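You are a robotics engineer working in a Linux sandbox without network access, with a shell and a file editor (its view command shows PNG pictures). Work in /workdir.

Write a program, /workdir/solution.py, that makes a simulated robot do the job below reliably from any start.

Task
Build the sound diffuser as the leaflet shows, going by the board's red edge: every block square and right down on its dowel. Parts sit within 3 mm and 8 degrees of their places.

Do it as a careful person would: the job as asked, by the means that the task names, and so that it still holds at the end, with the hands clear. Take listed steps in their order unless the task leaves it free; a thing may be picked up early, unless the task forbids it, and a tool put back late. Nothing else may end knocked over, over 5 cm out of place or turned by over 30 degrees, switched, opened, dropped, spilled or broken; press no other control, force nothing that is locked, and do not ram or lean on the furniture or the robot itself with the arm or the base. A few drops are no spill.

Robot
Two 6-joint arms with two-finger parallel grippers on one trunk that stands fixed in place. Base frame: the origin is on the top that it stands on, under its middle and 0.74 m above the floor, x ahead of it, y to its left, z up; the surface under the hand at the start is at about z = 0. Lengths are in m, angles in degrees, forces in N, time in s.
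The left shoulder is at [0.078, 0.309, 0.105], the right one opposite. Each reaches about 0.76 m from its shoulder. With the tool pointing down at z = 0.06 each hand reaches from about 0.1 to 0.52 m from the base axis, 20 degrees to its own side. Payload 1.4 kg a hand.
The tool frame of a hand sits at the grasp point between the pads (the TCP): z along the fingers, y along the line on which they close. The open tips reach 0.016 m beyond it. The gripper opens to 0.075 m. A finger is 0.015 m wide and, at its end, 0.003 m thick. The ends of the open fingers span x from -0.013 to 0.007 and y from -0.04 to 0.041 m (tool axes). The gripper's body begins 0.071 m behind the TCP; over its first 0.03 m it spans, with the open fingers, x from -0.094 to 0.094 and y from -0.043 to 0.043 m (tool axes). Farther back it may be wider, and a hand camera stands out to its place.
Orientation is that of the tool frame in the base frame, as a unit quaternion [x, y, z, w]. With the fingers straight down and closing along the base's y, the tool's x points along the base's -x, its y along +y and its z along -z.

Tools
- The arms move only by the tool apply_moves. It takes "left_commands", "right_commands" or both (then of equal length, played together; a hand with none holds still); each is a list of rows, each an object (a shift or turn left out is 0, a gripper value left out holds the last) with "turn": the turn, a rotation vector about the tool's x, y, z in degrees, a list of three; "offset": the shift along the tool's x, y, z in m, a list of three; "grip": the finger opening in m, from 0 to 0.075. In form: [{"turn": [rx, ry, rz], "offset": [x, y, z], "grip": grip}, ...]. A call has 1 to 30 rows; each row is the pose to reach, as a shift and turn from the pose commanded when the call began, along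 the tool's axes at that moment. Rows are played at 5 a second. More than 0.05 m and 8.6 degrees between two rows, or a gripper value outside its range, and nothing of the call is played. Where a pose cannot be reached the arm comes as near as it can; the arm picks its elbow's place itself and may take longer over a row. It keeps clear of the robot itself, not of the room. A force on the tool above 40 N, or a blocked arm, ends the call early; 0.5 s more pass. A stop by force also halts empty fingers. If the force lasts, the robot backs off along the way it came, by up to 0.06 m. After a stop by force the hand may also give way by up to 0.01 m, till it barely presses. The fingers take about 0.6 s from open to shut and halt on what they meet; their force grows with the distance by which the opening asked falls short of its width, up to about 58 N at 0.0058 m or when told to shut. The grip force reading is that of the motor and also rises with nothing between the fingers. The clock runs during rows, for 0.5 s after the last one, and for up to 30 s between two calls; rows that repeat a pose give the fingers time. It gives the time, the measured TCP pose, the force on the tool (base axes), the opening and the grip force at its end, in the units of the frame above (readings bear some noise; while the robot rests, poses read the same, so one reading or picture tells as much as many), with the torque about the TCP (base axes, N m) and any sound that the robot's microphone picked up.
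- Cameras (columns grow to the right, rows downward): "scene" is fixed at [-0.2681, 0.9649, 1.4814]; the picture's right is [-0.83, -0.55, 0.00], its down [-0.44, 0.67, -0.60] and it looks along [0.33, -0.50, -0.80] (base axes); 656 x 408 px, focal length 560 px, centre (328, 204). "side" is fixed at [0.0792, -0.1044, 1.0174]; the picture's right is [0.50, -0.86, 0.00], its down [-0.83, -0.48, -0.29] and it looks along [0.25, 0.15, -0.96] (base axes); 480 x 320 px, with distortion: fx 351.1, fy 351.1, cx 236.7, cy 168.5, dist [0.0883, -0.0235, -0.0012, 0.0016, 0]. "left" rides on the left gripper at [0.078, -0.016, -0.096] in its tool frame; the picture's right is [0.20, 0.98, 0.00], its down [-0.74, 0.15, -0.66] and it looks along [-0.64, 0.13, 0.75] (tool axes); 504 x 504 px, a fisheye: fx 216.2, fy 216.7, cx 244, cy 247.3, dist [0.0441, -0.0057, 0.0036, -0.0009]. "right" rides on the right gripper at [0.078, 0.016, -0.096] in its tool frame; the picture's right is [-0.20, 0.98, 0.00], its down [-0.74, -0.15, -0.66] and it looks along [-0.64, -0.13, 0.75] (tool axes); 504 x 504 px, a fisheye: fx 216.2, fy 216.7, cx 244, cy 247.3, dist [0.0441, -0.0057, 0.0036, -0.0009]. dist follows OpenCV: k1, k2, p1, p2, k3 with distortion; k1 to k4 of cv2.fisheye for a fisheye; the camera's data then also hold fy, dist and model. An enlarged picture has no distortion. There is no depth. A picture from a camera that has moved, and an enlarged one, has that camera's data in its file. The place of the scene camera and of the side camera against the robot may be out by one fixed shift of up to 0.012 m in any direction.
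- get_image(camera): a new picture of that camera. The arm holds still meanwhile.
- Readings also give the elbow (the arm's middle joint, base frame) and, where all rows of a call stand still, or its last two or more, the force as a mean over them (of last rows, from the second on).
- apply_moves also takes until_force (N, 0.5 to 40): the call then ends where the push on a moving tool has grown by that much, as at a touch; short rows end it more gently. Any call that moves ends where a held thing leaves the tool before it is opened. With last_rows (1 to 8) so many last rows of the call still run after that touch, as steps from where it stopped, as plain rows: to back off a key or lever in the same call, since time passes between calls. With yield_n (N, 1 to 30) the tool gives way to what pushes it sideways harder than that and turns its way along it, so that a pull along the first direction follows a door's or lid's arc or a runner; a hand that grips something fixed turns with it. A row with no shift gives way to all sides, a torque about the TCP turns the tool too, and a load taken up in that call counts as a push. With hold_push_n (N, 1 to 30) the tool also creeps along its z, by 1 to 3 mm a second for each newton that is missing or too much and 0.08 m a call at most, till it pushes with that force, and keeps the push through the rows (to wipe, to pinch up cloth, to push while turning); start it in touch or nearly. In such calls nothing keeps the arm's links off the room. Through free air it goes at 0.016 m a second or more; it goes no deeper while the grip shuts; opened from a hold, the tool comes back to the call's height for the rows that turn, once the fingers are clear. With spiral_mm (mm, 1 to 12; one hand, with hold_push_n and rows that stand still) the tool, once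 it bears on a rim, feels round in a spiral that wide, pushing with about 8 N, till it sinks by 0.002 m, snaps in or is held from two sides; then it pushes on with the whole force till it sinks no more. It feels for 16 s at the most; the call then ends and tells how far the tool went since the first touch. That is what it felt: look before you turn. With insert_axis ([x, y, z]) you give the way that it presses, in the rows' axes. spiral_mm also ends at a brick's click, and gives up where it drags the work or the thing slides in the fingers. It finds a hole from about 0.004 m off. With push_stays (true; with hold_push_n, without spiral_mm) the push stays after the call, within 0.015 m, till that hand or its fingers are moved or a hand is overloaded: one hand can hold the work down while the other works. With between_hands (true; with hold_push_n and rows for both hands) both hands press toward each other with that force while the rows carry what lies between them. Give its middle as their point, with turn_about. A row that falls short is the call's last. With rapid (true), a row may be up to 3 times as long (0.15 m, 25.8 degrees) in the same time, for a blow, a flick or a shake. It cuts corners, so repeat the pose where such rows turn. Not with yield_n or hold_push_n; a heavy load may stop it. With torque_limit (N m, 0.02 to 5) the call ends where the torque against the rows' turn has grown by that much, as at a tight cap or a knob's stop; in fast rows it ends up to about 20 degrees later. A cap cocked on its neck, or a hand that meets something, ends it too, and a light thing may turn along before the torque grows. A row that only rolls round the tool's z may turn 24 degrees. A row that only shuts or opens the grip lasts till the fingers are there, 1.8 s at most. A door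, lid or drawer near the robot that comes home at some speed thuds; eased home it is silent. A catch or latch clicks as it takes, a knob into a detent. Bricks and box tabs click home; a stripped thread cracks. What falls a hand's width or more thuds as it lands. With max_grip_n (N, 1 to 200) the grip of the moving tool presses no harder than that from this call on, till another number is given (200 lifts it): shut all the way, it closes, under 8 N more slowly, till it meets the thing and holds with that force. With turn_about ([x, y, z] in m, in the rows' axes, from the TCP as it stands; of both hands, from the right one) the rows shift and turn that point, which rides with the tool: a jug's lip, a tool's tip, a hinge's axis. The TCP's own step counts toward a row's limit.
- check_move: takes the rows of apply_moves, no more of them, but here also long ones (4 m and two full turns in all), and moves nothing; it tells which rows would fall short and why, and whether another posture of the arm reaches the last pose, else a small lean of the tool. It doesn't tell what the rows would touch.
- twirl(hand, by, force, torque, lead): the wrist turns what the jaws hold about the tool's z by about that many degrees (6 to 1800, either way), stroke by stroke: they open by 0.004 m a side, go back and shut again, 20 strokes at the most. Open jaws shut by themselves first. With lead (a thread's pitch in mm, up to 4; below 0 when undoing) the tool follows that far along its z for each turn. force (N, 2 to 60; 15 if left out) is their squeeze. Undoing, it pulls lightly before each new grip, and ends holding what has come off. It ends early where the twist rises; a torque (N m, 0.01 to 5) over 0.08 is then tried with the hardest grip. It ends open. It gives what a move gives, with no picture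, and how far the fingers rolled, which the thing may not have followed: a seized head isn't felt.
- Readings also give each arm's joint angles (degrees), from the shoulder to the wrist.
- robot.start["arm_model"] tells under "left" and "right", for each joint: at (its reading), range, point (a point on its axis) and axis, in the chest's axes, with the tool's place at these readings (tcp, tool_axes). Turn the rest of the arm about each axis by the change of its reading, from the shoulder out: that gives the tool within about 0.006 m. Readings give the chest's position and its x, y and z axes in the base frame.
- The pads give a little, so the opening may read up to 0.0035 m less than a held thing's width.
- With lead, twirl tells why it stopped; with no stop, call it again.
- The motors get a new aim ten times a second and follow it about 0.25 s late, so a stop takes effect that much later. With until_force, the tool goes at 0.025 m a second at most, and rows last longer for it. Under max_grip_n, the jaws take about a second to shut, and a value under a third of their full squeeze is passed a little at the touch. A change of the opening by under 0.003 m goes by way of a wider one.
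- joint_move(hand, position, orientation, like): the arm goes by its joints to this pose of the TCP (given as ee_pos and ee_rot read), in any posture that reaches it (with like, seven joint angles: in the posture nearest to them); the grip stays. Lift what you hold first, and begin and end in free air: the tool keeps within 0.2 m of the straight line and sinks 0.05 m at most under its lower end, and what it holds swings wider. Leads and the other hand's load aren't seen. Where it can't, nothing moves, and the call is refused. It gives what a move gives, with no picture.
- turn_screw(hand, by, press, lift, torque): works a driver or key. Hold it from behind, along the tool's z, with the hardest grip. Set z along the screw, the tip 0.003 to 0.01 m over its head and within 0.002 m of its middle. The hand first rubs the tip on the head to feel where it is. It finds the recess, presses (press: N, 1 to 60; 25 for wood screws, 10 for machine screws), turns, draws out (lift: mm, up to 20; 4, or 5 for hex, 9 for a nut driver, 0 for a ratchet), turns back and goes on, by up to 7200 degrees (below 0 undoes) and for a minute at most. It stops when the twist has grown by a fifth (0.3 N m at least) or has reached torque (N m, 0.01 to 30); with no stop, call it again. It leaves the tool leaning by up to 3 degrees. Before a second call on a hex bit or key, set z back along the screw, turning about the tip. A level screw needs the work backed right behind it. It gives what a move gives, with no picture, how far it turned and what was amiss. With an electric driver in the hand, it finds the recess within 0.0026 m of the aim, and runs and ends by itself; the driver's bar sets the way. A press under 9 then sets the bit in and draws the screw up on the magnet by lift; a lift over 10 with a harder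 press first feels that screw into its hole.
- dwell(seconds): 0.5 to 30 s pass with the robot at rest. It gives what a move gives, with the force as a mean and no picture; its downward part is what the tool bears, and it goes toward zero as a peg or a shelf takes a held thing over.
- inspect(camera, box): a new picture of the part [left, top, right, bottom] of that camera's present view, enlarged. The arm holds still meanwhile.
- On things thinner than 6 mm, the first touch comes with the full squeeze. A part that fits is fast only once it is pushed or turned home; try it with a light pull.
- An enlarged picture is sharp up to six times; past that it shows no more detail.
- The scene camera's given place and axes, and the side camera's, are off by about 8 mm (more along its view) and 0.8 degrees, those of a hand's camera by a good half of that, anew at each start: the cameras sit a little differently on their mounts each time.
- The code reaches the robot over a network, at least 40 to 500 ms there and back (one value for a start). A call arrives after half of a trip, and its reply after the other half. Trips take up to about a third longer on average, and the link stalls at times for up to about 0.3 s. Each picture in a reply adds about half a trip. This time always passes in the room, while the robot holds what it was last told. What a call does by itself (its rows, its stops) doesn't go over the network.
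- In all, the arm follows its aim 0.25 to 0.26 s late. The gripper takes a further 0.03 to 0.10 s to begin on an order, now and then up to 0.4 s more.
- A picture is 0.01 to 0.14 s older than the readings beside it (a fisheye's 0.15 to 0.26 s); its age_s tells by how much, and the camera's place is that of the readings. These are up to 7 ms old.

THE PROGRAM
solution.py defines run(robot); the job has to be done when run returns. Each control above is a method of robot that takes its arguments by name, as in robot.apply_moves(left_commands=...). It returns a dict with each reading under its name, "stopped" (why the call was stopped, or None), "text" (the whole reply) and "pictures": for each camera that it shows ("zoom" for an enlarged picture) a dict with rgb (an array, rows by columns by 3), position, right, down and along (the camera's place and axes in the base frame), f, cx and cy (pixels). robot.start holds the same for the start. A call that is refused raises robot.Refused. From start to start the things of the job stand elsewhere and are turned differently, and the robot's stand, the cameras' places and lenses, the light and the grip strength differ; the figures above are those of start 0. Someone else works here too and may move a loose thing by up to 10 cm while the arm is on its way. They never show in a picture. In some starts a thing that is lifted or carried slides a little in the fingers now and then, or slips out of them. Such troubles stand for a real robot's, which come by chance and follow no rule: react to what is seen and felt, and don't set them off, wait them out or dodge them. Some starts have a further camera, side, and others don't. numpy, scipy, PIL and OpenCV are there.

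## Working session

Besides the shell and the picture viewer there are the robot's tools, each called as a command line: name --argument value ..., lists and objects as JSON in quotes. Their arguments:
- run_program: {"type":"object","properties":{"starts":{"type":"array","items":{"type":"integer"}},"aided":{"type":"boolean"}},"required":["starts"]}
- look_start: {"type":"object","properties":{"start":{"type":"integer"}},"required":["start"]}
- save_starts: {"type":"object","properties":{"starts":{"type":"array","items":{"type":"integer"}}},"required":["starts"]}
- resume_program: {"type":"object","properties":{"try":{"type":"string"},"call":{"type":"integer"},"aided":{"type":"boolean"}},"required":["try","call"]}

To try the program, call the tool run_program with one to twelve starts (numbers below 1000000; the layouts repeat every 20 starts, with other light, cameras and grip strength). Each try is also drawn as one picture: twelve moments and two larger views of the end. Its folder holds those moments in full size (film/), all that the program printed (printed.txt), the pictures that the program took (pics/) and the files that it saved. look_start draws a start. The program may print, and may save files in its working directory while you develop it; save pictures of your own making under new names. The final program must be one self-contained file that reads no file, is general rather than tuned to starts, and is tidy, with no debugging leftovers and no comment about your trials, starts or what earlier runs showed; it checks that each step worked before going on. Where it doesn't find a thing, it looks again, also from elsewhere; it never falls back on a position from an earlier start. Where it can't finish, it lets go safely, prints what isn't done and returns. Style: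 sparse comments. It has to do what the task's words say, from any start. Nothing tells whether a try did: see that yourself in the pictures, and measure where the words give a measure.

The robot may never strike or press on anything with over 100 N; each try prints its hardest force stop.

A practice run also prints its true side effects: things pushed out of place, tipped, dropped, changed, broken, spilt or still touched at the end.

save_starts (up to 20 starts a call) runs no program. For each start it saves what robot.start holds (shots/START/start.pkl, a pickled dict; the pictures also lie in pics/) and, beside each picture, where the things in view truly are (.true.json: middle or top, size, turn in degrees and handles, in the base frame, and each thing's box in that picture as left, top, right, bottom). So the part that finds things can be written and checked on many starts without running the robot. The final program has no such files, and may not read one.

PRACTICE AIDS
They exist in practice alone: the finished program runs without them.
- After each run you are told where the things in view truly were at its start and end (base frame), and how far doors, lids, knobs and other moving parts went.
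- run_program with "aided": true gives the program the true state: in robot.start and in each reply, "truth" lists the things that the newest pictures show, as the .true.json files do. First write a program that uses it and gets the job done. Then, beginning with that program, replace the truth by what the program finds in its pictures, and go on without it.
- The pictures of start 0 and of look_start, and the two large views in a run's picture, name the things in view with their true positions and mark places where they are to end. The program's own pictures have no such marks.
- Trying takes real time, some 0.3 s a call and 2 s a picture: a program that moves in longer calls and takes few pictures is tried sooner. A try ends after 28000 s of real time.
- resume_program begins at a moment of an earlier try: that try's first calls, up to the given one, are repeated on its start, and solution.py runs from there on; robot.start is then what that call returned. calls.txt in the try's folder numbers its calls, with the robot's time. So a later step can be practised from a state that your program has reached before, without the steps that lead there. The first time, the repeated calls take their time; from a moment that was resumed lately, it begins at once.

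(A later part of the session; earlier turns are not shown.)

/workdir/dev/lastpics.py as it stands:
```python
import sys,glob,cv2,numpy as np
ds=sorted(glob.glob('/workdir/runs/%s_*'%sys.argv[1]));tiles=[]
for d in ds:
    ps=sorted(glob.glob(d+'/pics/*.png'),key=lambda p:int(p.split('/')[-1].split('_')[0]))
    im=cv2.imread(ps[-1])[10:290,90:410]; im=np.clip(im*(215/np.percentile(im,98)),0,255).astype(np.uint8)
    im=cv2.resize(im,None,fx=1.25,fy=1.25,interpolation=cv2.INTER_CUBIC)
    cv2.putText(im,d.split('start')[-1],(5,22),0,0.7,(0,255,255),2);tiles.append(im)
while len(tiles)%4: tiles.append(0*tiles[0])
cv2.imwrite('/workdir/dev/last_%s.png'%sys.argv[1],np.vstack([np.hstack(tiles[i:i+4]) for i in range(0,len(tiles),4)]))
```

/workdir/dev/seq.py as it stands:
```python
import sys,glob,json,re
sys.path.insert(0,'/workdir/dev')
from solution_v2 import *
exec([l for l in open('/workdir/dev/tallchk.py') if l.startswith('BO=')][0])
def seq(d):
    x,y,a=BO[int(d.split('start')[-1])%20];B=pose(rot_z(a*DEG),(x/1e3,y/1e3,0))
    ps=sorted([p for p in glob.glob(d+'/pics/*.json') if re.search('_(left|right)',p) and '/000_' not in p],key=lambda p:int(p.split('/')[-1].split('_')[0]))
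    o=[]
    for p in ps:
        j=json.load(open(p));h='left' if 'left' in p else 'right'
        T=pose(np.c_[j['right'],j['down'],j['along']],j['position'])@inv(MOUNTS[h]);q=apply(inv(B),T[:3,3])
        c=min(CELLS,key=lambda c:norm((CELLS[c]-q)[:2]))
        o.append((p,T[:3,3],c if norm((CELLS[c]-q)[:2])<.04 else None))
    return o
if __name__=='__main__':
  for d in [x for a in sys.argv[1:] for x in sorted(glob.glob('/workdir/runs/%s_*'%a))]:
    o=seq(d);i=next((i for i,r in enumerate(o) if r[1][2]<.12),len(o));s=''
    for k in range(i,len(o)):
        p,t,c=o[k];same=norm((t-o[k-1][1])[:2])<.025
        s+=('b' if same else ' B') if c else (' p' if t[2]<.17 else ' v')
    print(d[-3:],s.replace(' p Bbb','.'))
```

run_program --starts '[7000,7001,7002,7003,7004,7005,7006,7007,7008,7009]'

```text
start 7000: the program ran to its end; ended at 678 s after 425 calls; force stops 0; side effects: none; picture: runs/042_start7000/film.png
truly, at the start (base frame, m): diffuser board middle [0.317, 0.164, 0.018], turned -93.0 degrees; short diffuser block middle [0.299, 0.539, 0.019], turned 174.0 degrees; short diffuser block middle [0.292, -0.077, 0.019], turned -92.0 degrees; short diffuser block middle [0.284, 0.445, 0.019], turned -94.0 degrees; short diffuser block middle [0.294, -0.153, 0.019], turned -93.0 degrees; short diffuser block middle [0.288, 0.372, 0.019], turned -87.0 degrees; medium diffuser block middle [0.292, -0.226, 0.032], turned -91.0 degrees; medium diffuser block middle [0.357, 0.517, 0.032], turned -90.0 degrees; medium diffuser block middle [0.358, -0.084, 0.032], turned -166.0 degrees; medium diffuser block middle [0.36, 0.444, 0.032], turned -92.0 degrees; long diffuser block middle [0.368, -0.154, 0.044], turned -95.0 degrees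; long diffuser block middle [0.357, 0.371, 0.044], turned -90.0 degrees; long diffuser block middle [0.378, -0.248, 0.044], turned 80.0 degrees; long diffuser block middle [0.431, 0.517, 0.044], turned -93.0 degrees; tall diffuser block middle [0.44, -0.081, 0.057], turned -88.0 degrees; tall diffuser block middle [0.431, 0.446, 0.057], turned -88.0 degrees
truly, at the end (base frame, m): diffuser board middle [0.317, 0.164, 0.018], turned -93.0 degrees; short diffuser block middle [0.322, 0.143, 0.036], turned 87.0 degrees; short diffuser block middle [0.287, 0.268, 0.036], turned -92.0 degrees; short diffuser block middle [0.365, 0.182, 0.036], turned -95.0 degrees; short diffuser block middle [0.279, 0.105, 0.036], turned -2.0 degrees; short diffuser block middle [0.326, 0.225, 0.036], turned -93.0 degrees; medium diffuser block middle [0.318, 0.062, 0.049], turned -3.0 degrees; medium diffuser block middle [0.361, 0.1, 0.049], turned -92.0 degrees; medium diffuser block middle [0.368, 0.264, 0.049], turned -93.0 degrees; medium diffuser block middle [0.283, 0.187, 0.049], turned -92.0 degrees; long diffuser block middle [0.363, 0.142, 0.061], turned -3.0 degrees; long diffuser block middle [0.324, 0.185, 0.061], turned -92.0 degrees; long diffuser block middle [0.277, 0.063, 0.061], turned 88.0 degrees; long diffuser block middle [0.285, 0.228, 0.061], turned -93.0 degrees; tall diffuser block middle [0.32, 0.102, 0.074], turned -3.0 degrees; tall diffuser block middle [0.367, 0.224, 0.074], turned -93.0 degrees

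start 7001: the program ran to its end; ended at 628 s after 363 calls; force stops 0; side effects: none; picture: runs/042_start7001/film.png
truly, at the start (base frame, m): diffuser board middle [0.291, 0.2, 0.018], turned -80.0 degrees; short diffuser block middle [0.237, 0.567, 0.019], turned -90.0 degrees; short diffuser block middle [0.219, -0.029, 0.019], turned -92.0 degrees; short diffuser block middle [0.234, 0.495, 0.019], turned -94.0 degrees; short diffuser block middle [0.221, -0.105, 0.019], turned -93.0 degrees; short diffuser block middle [0.238, 0.422, 0.019], turned -87.0 degrees; medium diffuser block middle [0.219, -0.178, 0.032], turned -91.0 degrees; medium diffuser block middle [0.307, 0.567, 0.032], turned -90.0 degrees; medium diffuser block middle [0.296, -0.031, 0.032], turned -94.0 degrees; medium diffuser block middle [0.31, 0.494, 0.032], turned -92.0 degrees; long diffuser block middle [0.295, -0.106, 0.044], turned -95.0 degrees; long diffuser block middle [0.307, 0.421, 0.044], turned -90.0 degrees; long diffuser block middle [0.291, -0.177, 0.044], turned -92.0 degrees; long diffuser block middle [0.381, 0.567, 0.044], turned -93.0 degrees; tall diffuser block middle [0.367, -0.033, 0.057], turned -88.0 degrees; tall diffuser block middle [0.381, 0.496, 0.057], turned -88.0 degrees
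truly, at the end (base frame, m): diffuser board middle [0.291, 0.2, 0.018], turned -80.0 degrees; short diffuser block middle [0.238, 0.295, 0.036], turned 100.0 degrees; short diffuser block middle [0.286, 0.262, 0.036], turned 10.0 degrees; short diffuser block middle [0.301, 0.181, 0.036], turned -170.0 degrees; short diffuser block middle [0.267, 0.133, 0.036], turned 10.0 degrees; short diffuser block middle [0.333, 0.229, 0.036], turned -80.0 degrees; medium diffuser block middle [0.315, 0.1, 0.049], turned 10.0 degrees; medium diffuser block middle [0.348, 0.148, 0.049], turned -170.0 degrees; medium diffuser block middle [0.319, 0.309, 0.049], turned -80.0 degrees; medium diffuser block middle [0.253, 0.214, 0.049], turned -80.0 degrees; long diffuser block middle [0.293, 0.221, 0.061], turned -80.0 degrees; long diffuser block middle [0.341, 0.188, 0.061], turned -80.0 degrees; long diffuser block middle [0.275, 0.093, 0.061], turned -80.0 degrees; long diffuser block middle [0.246, 0.255, 0.061], turned -80.0 degrees; tall diffuser block middle [0.26, 0.174, 0.074], turned -80.0 degrees; tall diffuser block middle [0.308, 0.141, 0.074], turned -80.0 degrees

start 7002: the program ran to its end; ended at 727 s after 359 calls; force stops 0; side effects: none; picture: runs/042_start7002/film.png
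truly, at the start (base frame, m): diffuser board middle [0.265, 0.16, 0.018], turned -83.0 degrees; short diffuser block middle [0.237, 0.567, 0.019], turned -90.0 degrees; short diffuser block middle [0.235, -0.075, 0.019], turned -90.0 degrees; short diffuser block middle [0.234, 0.495, 0.019], turned -94.0 degrees; short diffuser block middle [0.239, -0.151, 0.019], turned -91.0 degrees; short diffuser block middle [0.238, 0.422, 0.019], turned -87.0 degrees; medium diffuser block middle [0.239, -0.224, 0.032], turned -89.0 degrees; medium diffuser block middle [0.307, 0.567, 0.032], turned -90.0 degrees; medium diffuser block middle [0.311, -0.074, 0.032], turned -93.0 degrees; medium diffuser block middle [0.31, 0.494, 0.032], turned -92.0 degrees; long diffuser block middle [0.313, -0.149, 0.044], turned -93.0 degrees; long diffuser block middle [0.307, 0.421, 0.044], turned -90.0 degrees; long diffuser block middle [0.311, -0.221, 0.044], turned -90.0 degrees; long diffuser block middle [0.381, 0.567, 0.044], turned -93.0 degrees; tall diffuser block middle [0.383, -0.075, 0.057], turned -87.0 degrees; tall diffuser block middle [0.381, 0.496, 0.057], turned -88.0 degrees
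truly, at the end (base frame, m): diffuser board middle [0.265, 0.16, 0.018], turned -83.0 degrees; short diffuser block middle [0.218, 0.258, 0.036], turned 97.0 degrees; short diffuser block middle [0.263, 0.222, 0.036], turned 7.0 degrees; short diffuser block middle [0.273, 0.141, 0.036], turned -173.0 degrees; short diffuser block middle [0.237, 0.095, 0.036], turned 7.0 degrees; short diffuser block middle [0.309, 0.186, 0.036], turned -83.0 degrees; medium diffuser block middle [0.282, 0.059, 0.049], turned 8.0 degrees; medium diffuser block middle [0.319, 0.104, 0.049], turned -83.0 degrees; medium diffuser block middle [0.228, 0.176, 0.049], turned 6.0 degrees; medium diffuser block middle [0.3, 0.268, 0.049], turned -83.0 degrees; long diffuser block middle [0.314, 0.145, 0.061], turned 6.0 degrees; long diffuser block middle [0.268, 0.181, 0.061], turned -83.0 degrees; long diffuser block middle [0.242, 0.055, 0.061], turned -83.0 degrees; long diffuser block middle [0.223, 0.217, 0.061], turned -83.0 degrees; tall diffuser block middle [0.259, 0.263, 0.074], turned 7.0 degrees; tall diffuser block middle [0.323, 0.063, 0.074], turned -173.0 degrees

start 7003: the program ran to its end; ended at 851 s after 399 calls; force stops 0; side effects: none; picture: runs/042_start7003/film.png
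truly, at the start (base frame, m): diffuser board middle [0.359, 0.133, 0.018], turned 82.0 degrees; short diffuser block middle [0.287, 0.517, 0.019], turned -90.0 degrees; short diffuser block middle [0.283, -0.119, 0.019], turned -88.0 degrees; short diffuser block middle [0.284, 0.445, 0.019], turned -94.0 degrees; short diffuser block middle [0.289, -0.194, 0.019], turned -89.0 degrees; short diffuser block middle [0.288, 0.372, 0.019], turned -87.0 degrees; medium diffuser block middle [0.291, -0.267, 0.032], turned -87.0 degrees; medium diffuser block middle [0.357, 0.517, 0.032], turned -90.0 degrees; medium diffuser block middle [0.36, -0.115, 0.032], turned -91.0 degrees; medium diffuser block middle [0.36, 0.444, 0.032], turned -92.0 degrees; long diffuser block middle [0.354, -0.181, 0.044], turned 148.0 degrees; long diffuser block middle [0.357, 0.371, 0.044], turned -90.0 degrees; long diffuser block middle [0.364, -0.262, 0.044], turned -89.0 degrees; long diffuser block middle [0.431, 0.517, 0.044], turned -93.0 degrees; tall diffuser block middle [0.431, -0.114, 0.057], turned -85.0 degrees; tall diffuser block middle [0.431, 0.446, 0.057], turned -88.0 degrees
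truly, at the end (base frame, m): diffuser board middle [0.359, 0.133, 0.018], turned 82.0 degrees; short diffuser block middle [0.38, 0.027, 0.036], turned 172.0 degrees; short diffuser block middle [0.402, 0.189, 0.036], turned -8.0 degrees; short diffuser block middle [0.345, 0.073, 0.036], turned -97.0 degrees; short diffuser block middle [0.31, 0.119, 0.036], turned -8.0 degrees; short diffuser block middle [0.356, 0.154, 0.036], turned -98.0 degrees; medium diffuser block middle [0.299, 0.038, 0.049], turned -7.0 degrees; medium diffuser block middle [0.321, 0.2, 0.049], turned -97.0 degrees; medium diffuser block middle [0.391, 0.108, 0.049], turned 82.0 degrees; medium diffuser block middle [0.367, 0.235, 0.049], turned -98.0 degrees; long diffuser block middle [0.386, 0.067, 0.061], turned 172.0 degrees; long diffuser block middle [0.408, 0.23, 0.061], turned -97.0 degrees; long diffuser block middle [0.315, 0.16, 0.061], turned -7.0 degrees; long diffuser block middle [0.351, 0.114, 0.061], turned -98.0 degrees; tall diffuser block middle [0.397, 0.149, 0.074], turned 83.0 degrees; tall diffuser block middle [0.362, 0.195, 0.074], turned -98.0 degrees

start 7004: the program ran to its end; ended at 757 s after 366 calls; force stops 0; side effects: none; picture: runs/042_start7004/film.png
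truly, at the start (base frame, m): diffuser board middle [0.236, 0.143, 0.018], turned -87.0 degrees; short diffuser block middle [0.191, 0.53, 0.019], turned -10.0 degrees; short diffuser block middle [0.184, -0.071, 0.019], turned -91.0 degrees; short diffuser block middle [0.184, 0.445, 0.019], turned -94.0 degrees; short diffuser block middle [0.187, -0.147, 0.019], turned -92.0 degrees; short diffuser block middle [0.188, 0.372, 0.019], turned -87.0 degrees; medium diffuser block middle [0.186, -0.219, 0.032], turned -90.0 degrees; medium diffuser block middle [0.257, 0.517, 0.032], turned -90.0 degrees; medium diffuser block middle [0.261, -0.071, 0.032], turned -93.0 degrees; medium diffuser block middle [0.26, 0.444, 0.032], turned -92.0 degrees; long diffuser block middle [0.26, -0.147, 0.044], turned -94.0 degrees; long diffuser block middle [0.257, 0.371, 0.044], turned -90.0 degrees; long diffuser block middle [0.257, -0.209, 0.044], turned 38.0 degrees; long diffuser block middle [0.331, 0.517, 0.044], turned -93.0 degrees; tall diffuser block middle [0.332, -0.073, 0.057], turned -88.0 degrees; tall diffuser block middle [0.331, 0.446, 0.057], turned -88.0 degrees
truly, at the end (base frame, m): diffuser board middle [0.236, 0.143, 0.018], turned -87.0 degrees; short diffuser block middle [0.243, 0.123, 0.036], turned -178.0 degrees; short diffuser block middle [0.239, 0.205, 0.036], turned 2.0 degrees; short diffuser block middle [0.282, 0.166, 0.036], turned -178.0 degrees; short diffuser block middle [0.204, 0.08, 0.036], turned 3.0 degrees; short diffuser block middle [0.196, 0.244, 0.036], turned -177.0 degrees; medium diffuser block middle [0.2, 0.162, 0.049], turned 3.0 degrees; medium diffuser block middle [0.286, 0.084, 0.049], turned -177.0 degrees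; medium diffuser block middle [0.246, 0.041, 0.049], turned 3.0 degrees; medium diffuser block middle [0.278, 0.248, 0.049], turned -87.0 degrees; long diffuser block middle [0.206, 0.039, 0.061], turned -87.0 degrees; long diffuser block middle [0.241, 0.164, 0.061], turned -87.0 degrees; long diffuser block middle [0.284, 0.125, 0.061], turned 92.0 degrees; long diffuser block middle [0.199, 0.203, 0.061], turned -88.0 degrees; tall diffuser block middle [0.281, 0.206, 0.074], turned 3.0 degrees; tall diffuser block middle [0.238, 0.245, 0.074], turned -87.0 degrees

start 7005: the program ran to its end; ended at 752 s after 443 calls; force stops 0; side effects: none; picture: runs/042_start7005/film.png
truly, at the start (base frame, m): diffuser board middle [0.333, 0.176, 0.018], turned -74.0 degrees; short diffuser block middle [0.285, 0.567, 0.019], turned -90.0 degrees; short diffuser block middle [0.288, -0.053, 0.019], turned -1.0 degrees; short diffuser block middle [0.282, 0.495, 0.019], turned -93.0 degrees; short diffuser block middle [0.288, -0.14, 0.019], turned -89.0 degrees; short diffuser block middle [0.286, 0.422, 0.019], turned -87.0 degrees; medium diffuser block middle [0.291, -0.212, 0.032], turned -87.0 degrees; medium diffuser block middle [0.355, 0.568, 0.032], turned -89.0 degrees; medium diffuser block middle [0.358, -0.06, 0.032], turned -90.0 degrees; medium diffuser block middle [0.359, 0.495, 0.032], turned -92.0 degrees; long diffuser block middle [0.362, -0.135, 0.044], turned -91.0 degrees; long diffuser block middle [0.356, 0.422, 0.044], turned -90.0 degrees; long diffuser block middle [0.363, -0.206, 0.044], turned -88.0 degrees; long diffuser block middle [0.429, 0.567, 0.044], turned -93.0 degrees; tall diffuser block middle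 [0.429, -0.057, 0.057], turned -84.0 degrees; tall diffuser block middle [0.429, 0.497, 0.057], turned -87.0 degrees
truly, at the end (base frame, m): diffuser board middle [0.333, 0.176, 0.018], turned -74.0 degrees; short diffuser block middle [0.344, 0.158, 0.036], turned -164.0 degrees; short diffuser block middle [0.271, 0.265, 0.036], turned 106.0 degrees; short diffuser block middle [0.372, 0.209, 0.036], turned -74.0 degrees; short diffuser block middle [0.316, 0.108, 0.036], turned -74.0 degrees; short diffuser block middle [0.322, 0.237, 0.036], turned -74.0 degrees; medium diffuser block middle [0.367, 0.08, 0.049], turned -74.0 degrees; medium diffuser block middle [0.395, 0.13, 0.049], turned -74.0 degrees; medium diffuser block middle [0.35, 0.287, 0.049], turned -74.0 degrees; medium diffuser block middle [0.294, 0.186, 0.049], turned -74.0 degrees; long diffuser block middle [0.333, 0.197, 0.061], turned 16.0 degrees; long diffuser block middle [0.383, 0.169, 0.061], turned -164.0 degrees; long diffuser block middle [0.327, 0.068, 0.061], turned -74.0 degrees; long diffuser block middle [0.283, 0.226, 0.061], turned -74.0 degrees; tall diffuser block middle [0.355, 0.119, 0.074], turned 16.0 degrees; tall diffuser block middle [0.305, 0.147, 0.074], turned -164.0 degrees

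start 7006: the program ran to its end; ended at 642 s after 381 calls; force stops 0; side effects: none; picture: runs/042_start7006/film.png
truly, at the start (base frame, m): diffuser board middle [0.308, 0.157, 0.018], turned -100.0 degrees; short diffuser block middle [0.287, 0.517, 0.019], turned -90.0 degrees; short diffuser block middle [0.284, -0.071, 0.019], turned -91.0 degrees; short diffuser block middle [0.284, 0.445, 0.019], turned -94.0 degrees; short diffuser block middle [0.287, -0.147, 0.019], turned -92.0 degrees; short diffuser block middle [0.288, 0.372, 0.019], turned -87.0 degrees; medium diffuser block middle [0.284, -0.232, 0.032], turned -123.0 degrees; medium diffuser block middle [0.357, 0.517, 0.032], turned -90.0 degrees; medium diffuser block middle [0.361, -0.071, 0.032], turned -93.0 degrees; medium diffuser block middle [0.36, 0.444, 0.032], turned -92.0 degrees; long diffuser block middle [0.36, -0.147, 0.044], turned -94.0 degrees; long diffuser block middle [0.357, 0.371, 0.044], turned -90.0 degrees; long diffuser block middle [0.358, -0.218, 0.044], turned -91.0 degrees; long diffuser block middle [0.431, 0.517, 0.044], turned -93.0 degrees; tall diffuser block middle [0.432, -0.073, 0.057], turned -88.0 degrees; tall diffuser block middle [0.431, 0.446, 0.057], turned -88.0 degrees
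truly, at the end (base frame, m): diffuser board middle [0.308, 0.157, 0.018], turned -100.0 degrees; short diffuser block middle [0.311, 0.136, 0.036], turned 170.0 degrees; short diffuser block middle [0.292, 0.264, 0.036], turned -10.0 degrees; short diffuser block middle [0.358, 0.169, 0.036], turned -100.0 degrees; short diffuser block middle [0.263, 0.102, 0.036], turned -9.0 degrees; short diffuser block middle [0.325, 0.217, 0.036], turned -100.0 degrees; medium diffuser block middle [0.344, 0.089, 0.049], turned -100.0 degrees; medium diffuser block middle [0.277, 0.183, 0.049], turned -100.0 degrees; medium diffuser block middle [0.297, 0.055, 0.049], turned -9.0 degrees; medium diffuser block middle [0.372, 0.25, 0.049], turned -100.0 degrees; long diffuser block middle [0.256, 0.062, 0.061], turned -10.0 degrees; long diffuser block middle [0.318, 0.177, 0.061], turned -100.0 degrees; long diffuser block middle [0.351, 0.129, 0.061], turned -10.0 degrees; long diffuser block middle [0.284, 0.224, 0.061], turned -100.0 degrees; tall diffuser block middle [0.332, 0.258, 0.074], turned -10.0 degrees; tall diffuser block middle [0.304, 0.096, 0.074], turned -100.0 degrees

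start 7007: the program ran to its end; ended at 812 s after 428 calls; force stops 0; side effects: none; picture: runs/042_start7007/film.png
truly, at the start (base frame, m): diffuser board middle [0.283, 0.202, 0.018], turned -96.0 degrees; short diffuser block middle [0.237, 0.567, 0.019], turned -90.0 degrees; short diffuser block middle [0.245, -0.046, 0.019], turned -91.0 degrees; short diffuser block middle [0.234, 0.495, 0.019], turned -94.0 degrees; short diffuser block middle [0.247, -0.122, 0.019], turned -93.0 degrees; short diffuser block middle [0.238, 0.422, 0.019], turned -87.0 degrees; medium diffuser block middle [0.259, -0.201, 0.032], turned 110.0 degrees; medium diffuser block middle [0.305, 0.585, 0.032], turned 176.0 degrees; medium diffuser block middle [0.321, -0.047, 0.032], turned -94.0 degrees; medium diffuser block middle [0.31, 0.494, 0.032], turned -92.0 degrees; long diffuser block middle [0.321, -0.122, 0.044], turned -94.0 degrees; long diffuser block middle [0.327, 0.413, 0.044], turned -172.0 degrees; long diffuser block middle [0.323, -0.208, 0.044], turned -130.0 degrees; long diffuser block middle [0.381, 0.567, 0.044], turned -93.0 degrees; tall diffuser block middle [0.393, -0.049, 0.057], turned -88.0 degrees; tall diffuser block middle [0.381, 0.496, 0.057], turned -88.0 degrees
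truly, at the end (base frame, m): diffuser board middle [0.283, 0.202, 0.018], turned -96.0 degrees; short diffuser block middle [0.241, 0.145, 0.036], turned 173.0 degrees; short diffuser block middle [0.296, 0.263, 0.036], turned -6.0 degrees; short diffuser block middle [0.286, 0.181, 0.036], turned 174.0 degrees; short diffuser block middle [0.259, 0.308, 0.036], turned 173.0 degrees; short diffuser block middle [0.332, 0.218, 0.036], turned -96.0 degrees; medium diffuser block middle [0.278, 0.1, 0.049], turned 174.0 degrees; medium diffuser block middle [0.323, 0.136, 0.049], turned 84.0 degrees; medium diffuser block middle [0.34, 0.299, 0.049], turned -96.0 degrees; medium diffuser block middle [0.25, 0.227, 0.049], turned -96.0 degrees; long diffuser block middle [0.291, 0.222, 0.061], turned -96.0 degrees; long diffuser block middle [0.237, 0.104, 0.061], turned 174.0 degrees; long diffuser block middle [0.327, 0.177, 0.061], turned -96.0 degrees; long diffuser block middle [0.254, 0.268, 0.061], turned -96.0 degrees; tall diffuser block middle [0.336, 0.259, 0.074], turned -6.0 degrees; tall diffuser block middle [0.282, 0.141, 0.074], turned -97.0 degrees

start 7008: the program ran to its end; ended at 703 s after 374 calls; force stops 0; side effects: none; picture: runs/042_start7008/film.png
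truly, at the start (base frame, m): diffuser board middle [0.27, 0.303, 0.018], turned -88.0 degrees; short diffuser block middle [0.237, 0.667, 0.019], turned -90.0 degrees; short diffuser block middle [0.235, 0.082, 0.019], turned -96.0 degrees; short diffuser block middle [0.234, 0.595, 0.019], turned -94.0 degrees; short diffuser block middle [0.232, 0.006, 0.019], turned -97.0 degrees; short diffuser block middle [0.238, 0.522, 0.019], turned -87.0 degrees; medium diffuser block middle [0.225, -0.066, 0.032], turned -95.0 degrees; medium diffuser block middle [0.321, 0.677, 0.032], turned -88.0 degrees; medium diffuser block middle [0.311, 0.076, 0.032], turned -98.0 degrees; medium diffuser block middle [0.31, 0.594, 0.032], turned -92.0 degrees; long diffuser block middle [0.305, 0.0, 0.044], turned -98.0 degrees; long diffuser block middle [0.307, 0.521, 0.044], turned -90.0 degrees; long diffuser block middle [0.297, -0.07, 0.044], turned -96.0 degrees; long diffuser block middle [0.381, 0.667, 0.044], turned -93.0 degrees; tall diffuser block middle [0.382, 0.068, 0.057], turned -92.0 degrees; tall diffuser block middle [0.381, 0.596, 0.057], turned -88.0 degrees
truly, at the end (base frame, m): diffuser board middle [0.27, 0.303, 0.018], turned -88.0 degrees; short diffuser block middle [0.231, 0.404, 0.036], turned -177.0 degrees; short diffuser block middle [0.277, 0.283, 0.036], turned 3.0 degrees; short diffuser block middle [0.237, 0.24, 0.036], turned -178.0 degrees; short diffuser block middle [0.316, 0.325, 0.036], turned -88.0 degrees; short diffuser block middle [0.273, 0.365, 0.036], turned -87.0 degrees; medium diffuser block middle [0.319, 0.243, 0.049], turned 2.0 degrees; medium diffuser block middle [0.234, 0.322, 0.049], turned 3.0 degrees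; medium diffuser block middle [0.313, 0.407, 0.049], turned -88.0 degrees; medium diffuser block middle [0.28, 0.201, 0.049], turned -87.0 degrees; long diffuser block middle [0.233, 0.363, 0.061], turned -87.0 degrees; long diffuser block middle [0.239, 0.2, 0.061], turned -88.0 degrees; long diffuser block middle [0.275, 0.324, 0.061], turned -88.0 degrees; long diffuser block middle [0.317, 0.285, 0.061], turned -88.0 degrees; tall diffuser block middle [0.321, 0.203, 0.074], turned -88.0 degrees; tall diffuser block middle [0.279, 0.242, 0.074], turned -87.0 degrees

start 7009: the program ran to its end; ended at 774 s after 433 calls; force stops 0; side effects: none; picture: runs/042_start7009/film.png
truly, at the start (base frame, m): diffuser board middle [0.27, 0.056, 0.018], turned -76.0 degrees; short diffuser block middle [0.237, 0.467, 0.019], turned -90.0 degrees; short diffuser block middle [0.23, -0.166, 0.019], turned -91.0 degrees; short diffuser block middle [0.234, 0.395, 0.019], turned -94.0 degrees; short diffuser block middle [0.232, -0.242, 0.019], turned -92.0 degrees; short diffuser block middle [0.238, 0.322, 0.019], turned -87.0 degrees; medium diffuser block middle [0.23, -0.314, 0.032], turned -90.0 degrees; medium diffuser block middle [0.307, 0.467, 0.032], turned -90.0 degrees; medium diffuser block middle [0.306, -0.167, 0.032], turned -94.0 degrees; medium diffuser block middle [0.31, 0.394, 0.032], turned -92.0 degrees; long diffuser block middle [0.306, -0.242, 0.044], turned -94.0 degrees; long diffuser block middle [0.307, 0.321, 0.044], turned -90.0 degrees; long diffuser block middle [0.303, -0.313, 0.044], turned -92.0 degrees; long diffuser block middle [0.381, 0.467, 0.044], turned -93.0 degrees; tall diffuser block middle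 [0.377, -0.169, 0.057], turned -88.0 degrees; tall diffuser block middle [0.381, 0.396, 0.057], turned -88.0 degrees
truly, at the end (base frame, m): diffuser board middle [0.27, 0.056, 0.018], turned -76.0 degrees; short diffuser block middle [0.26, 0.117, 0.036], turned -166.0 degrees; short diffuser block middle [0.251, -0.012, 0.036], turned -76.0 degrees; short diffuser block middle [0.281, 0.038, 0.036], turned -166.0 degrees; short diffuser block middle [0.211, 0.147, 0.036], turned 14.0 degrees; short diffuser block middle [0.311, 0.088, 0.036], turned -165.0 degrees; medium diffuser block middle [0.301, -0.042, 0.049], turned 15.0 degrees; medium diffuser block middle [0.291, 0.167, 0.049], turned -76.0 degrees; medium diffuser block middle [0.331, 0.009, 0.049], turned -76.0 degrees; medium diffuser block middle [0.231, 0.067, 0.049], turned -165.0 degrees; long diffuser block middle [0.221, 0.108, 0.061], turned 14.0 degrees; long diffuser block middle [0.32, 0.048, 0.061], turned -165.0 degrees; long diffuser block middle [0.261, -0.051, 0.061], turned -76.0 degrees; long diffuser block middle [0.271, 0.078, 0.061], turned -165.0 degrees; tall diffuser block middle [0.241, 0.028, 0.074], turned -76.0 degrees; tall diffuser block middle [0.251, 0.157, 0.074], turned -166.0 degrees
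```

```bash
cd /workdir && python3 dev/seq.py 042; python3 dev/tallchk.py 042; python3 dev/lastpics.py 042; for d in runs/042_*; do echo $d; tail -n 3 $d/printed.txt; done; ls runs/042_start7000
```

```text
000 .... p v v p v v v...........bbbb... B B
001 .................. B B
002 ..................bb B B
003 ... p v v v..... p p..bb....... p p. B B
004 .... p p.............. B B
005 ................ p p. p p.bb p v v. B B
006 ..... p v v v... p p.......... B B
007  p v v v.... p v v v p p.............bb. B B
008 .............bb.....bb B B
009 .... p p.......bb.....bb.. B B
000 view [0.95 0.97] tall: max 0.7 mm 1.0 deg, least support 0.82
001 view [0.91 0.93] tall: max 0.7 mm 1.2 deg, least support 0.88
002 view [0.92 0.94] tall: max 0.6 mm 0.9 deg, least support 0.77
003 view [0.9  0.84] tall: max 1.6 mm 1.5 deg, least support 0.89
004 view [0.91 0.94] tall: max 0.9 mm 1.8 deg, least support 0.84
005 view [0.94 0.92] tall: max 1.7 mm 1.1 deg, least support 0.84
006 view [0.95 0.98] tall: max 0.9 mm 0.6 deg, least support 0.81
007 view [0.93 0.93] tall: max 1.1 mm 0.7 deg, least support 0.86
008 view [0.95 0.93] tall: max 1.0 mm 1.0 deg, least support 0.90
009 view [0.95 0.92] tall: max 1.0 mm 1.2 deg, least support 0.80
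runs/042_start7000
runs/042_start7001
runs/042_start7002
runs/042_start7003
runs/042_start7004
runs/042_start7005
runs/042_start7006
runs/042_start7007
runs/042_start7008
runs/042_start7009
calls.txt
film
film.png
pics
printed.txt
solution.py
```

View /workdir/dev/last_042.png

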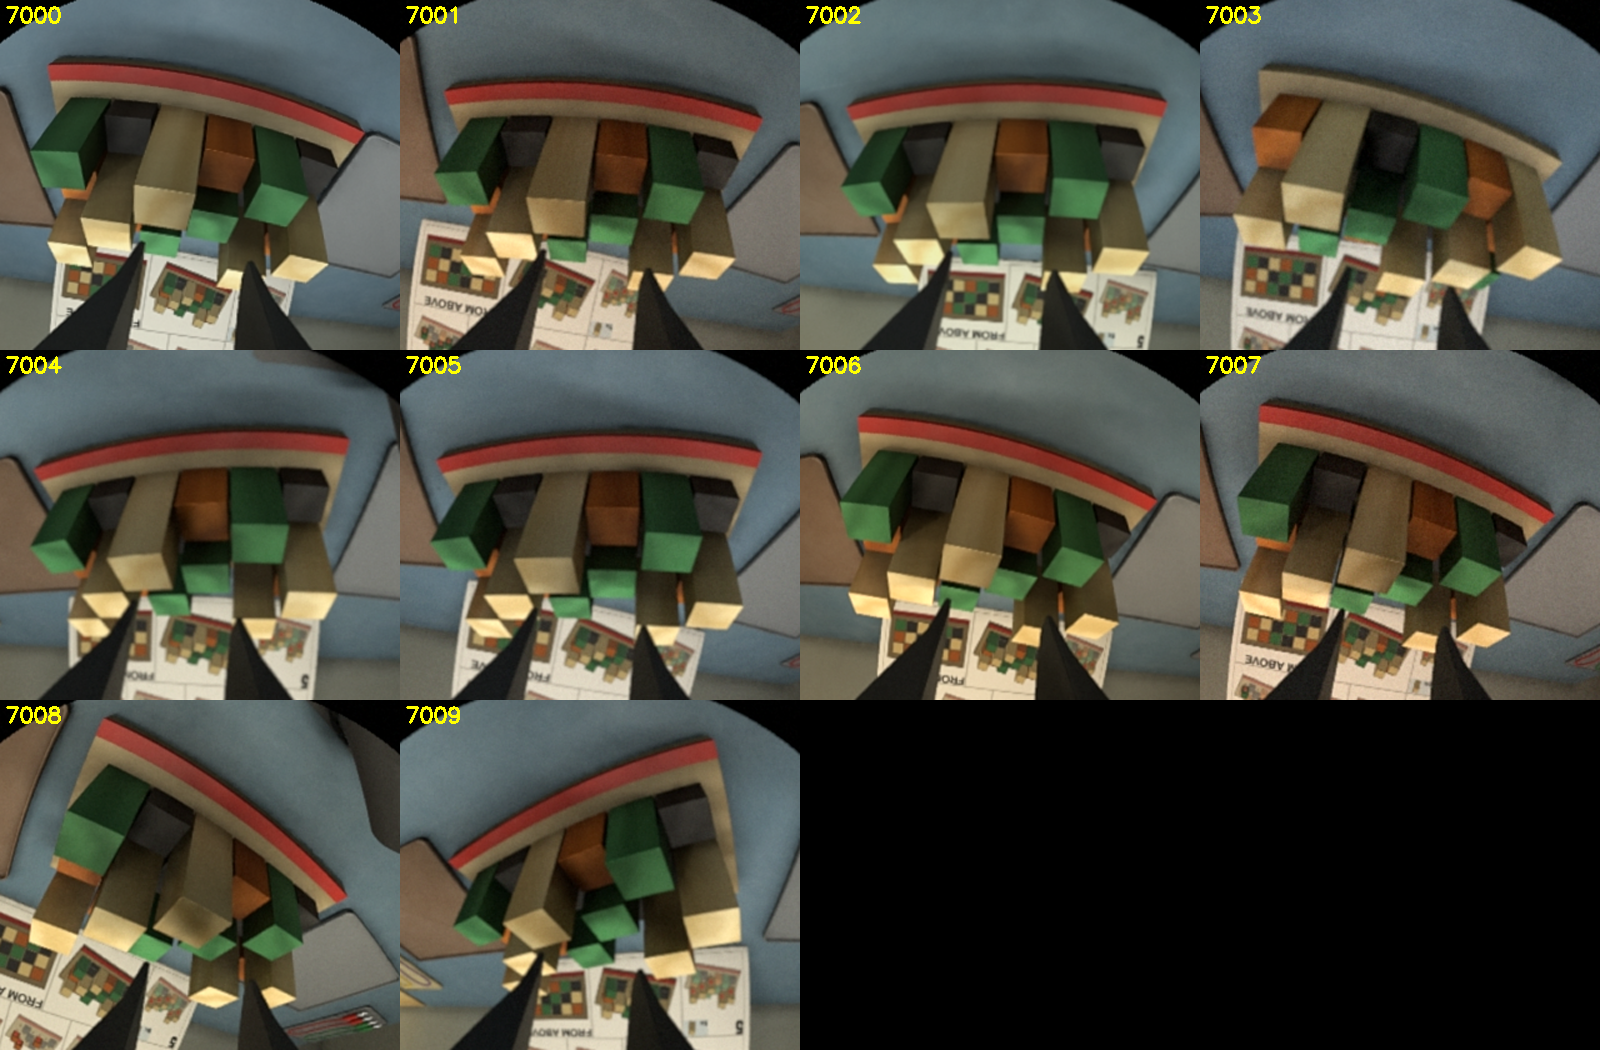

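```bash
cd /workdir && cat dev/tallchk.py; ls dev; wc -l src/*
```

```text
import sys,glob,json
sys.path.insert(0,'/workdir/dev')
from solution_v2 import *
PLAN={(c,r):'KOGW'.index(['KGOWKG','WKGKWO','OWKGOW'][r][c]) for c,r in CELLS}
BO={0:(317,164,-93),1:(291,200,-80),2:(265,160,-83),3:(359,133,82),4:(236,143,-87),5:(333,176,-74),6:(308,157,-100),7:(283,202,-96),8:(270,303,-88),9:(270,56,-76),10:(309,140,87),11:(270,199,-102),12:(308,101,-3),13:(243,178,-98),14:(305,189,180),15:(274,94,96),16:(285,146,163),17:(320,150,-98),18:(210,196,-90),19:(324,147,-94)}
for d in [x for a in sys.argv[1:] for x in sorted(glob.glob('/workdir/runs/%s_*'%a))]:
    x,y,a=BO[int(d.split('start')[-1])%20];B=pose(rot_z(a*DEG),(x/1e3,y/1e3,0))
    ps=sorted(glob.glob(d+'/pics/*.png'),key=lambda p:int(p.split('/')[-1].split('_')[0]))[-2:]
    def blocks(T): return {c:Block(k,T@pose(p=CELLS[c]+[0,0,HEIGHTS[k]/2])) for c,k in PLAN.items()}
    def marks(v,T):
        bs=list(blocks(T).values())
        return np.vstack([unhidden(v,board_marks(v,T,[]),bs)]+[unhidden(v,box_marks(v,b.T,b.half,b.kind,False),[o for o in bs if o is not b]) for b in bs if b.kind!=TALL])
    vs=[];sup=[]
    for p in ps:
        j=json.load(open(p[:-3]+'json'));j['rgb']=cv2.imread(p)[...,::-1];v=View(j)
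        rng=np.random.default_rng(0);best=None
        for i in range(25):
            T0=v.T@from_twist(rng.normal(0,1,6)*np.r_[[.006]*3,[2.5*DEG]*3]*(i>0))@inv(v.T)@B
            f=Fit([v],marks,T0,carry_spread(inv(T0)@v.T,spread(10,4)),(20,12,6,3,2))
            if not best or f.support>best.support: best=f
            if best.support>.88: break
        v.T=B@inv(best.T)@v.T;vs.append(v);sup.append(best.support)
    bs=blocks(B);o=[]
    for c,b in bs.items():
        if b.kind==TALL:
            f=max((fit_block(vs,TALL,raised(b.T,dz),spread((2,2,4),(1,1,6)),[q for q in bs.values() if q is not b],(8,4,2)) for dz in (0,.007,.014)),key=lambda f:f.support)
            t=to_twist(inv(b.T)@f.T);o.append((norm(t[:3])*1e3,norm(t[3:])/DEG,-f.support))
    m=np.max(o,0);print(d[-3:],'view',np.round(sup,2),'tall: max %.1f mm %.1f deg, least support %.2f'%(m[0],m[1],-m[2]))
__pycache__
a1.py
a2.py
a3.py
a4.py
a5.py
audit.py
b1.py
b2.py
b3.py
build.py
c1.py
c2.py
cast.npy
cast.py
chk.py
collect.py
d1.py
d2.py
d3.py
e.py
e1.py
ed.py
endchk.py
ev.py
f1.py
f2.py
f3.py
f4.py
final.py
g1.py
g10.py
g11.py
g12.py
g13.py
g2.py
g3.py
g4.py
g5.py
g6.py
g7.py
g8.py
g9.py
h1.py
h10.py
h11.py
h12.py
h13.py
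h14.py
h15.py
h16.py
h17.py
h2.py
h3.py
h4.py
h5.py
h6.py
h7.py
h8.py
h9.py
harness.py
hooks.py
i1.py
i2.py
i3.py
i4.py
i5.py
i6.py
i7.py
i8.py
kin.py
last_026.png
last_027.png
last_032.png
last_034.png
last_035.png
last_042.png
lastpics.py
leaf.py
leaf2.py
leaf3.py
leaf4.py
leaf5.py
leafruns.pkl
map.py
mem.py
mk.sh
notes.py
p2.py
p3.py
p4.py
plansim.py
r317.py
rec.py
replay.py
retry.py
s.png
s315.png
s317.png
s4419.png
screen.py
seq.py
seqpic.py
sol.py
solution_v1.py
solution_v2.py
solution_v3.py
solution_v4.py
solution_v5.py
src_v3
st.py
tallchk.py
tiltstat.py
tm.py
tr.py
trk0.py
  258 src/1_geom.py
  559 src/2_vision.py
  314 src/3_arm.py
  353 src/4_scene.py
  511 src/5_job.py
 1995 total
```

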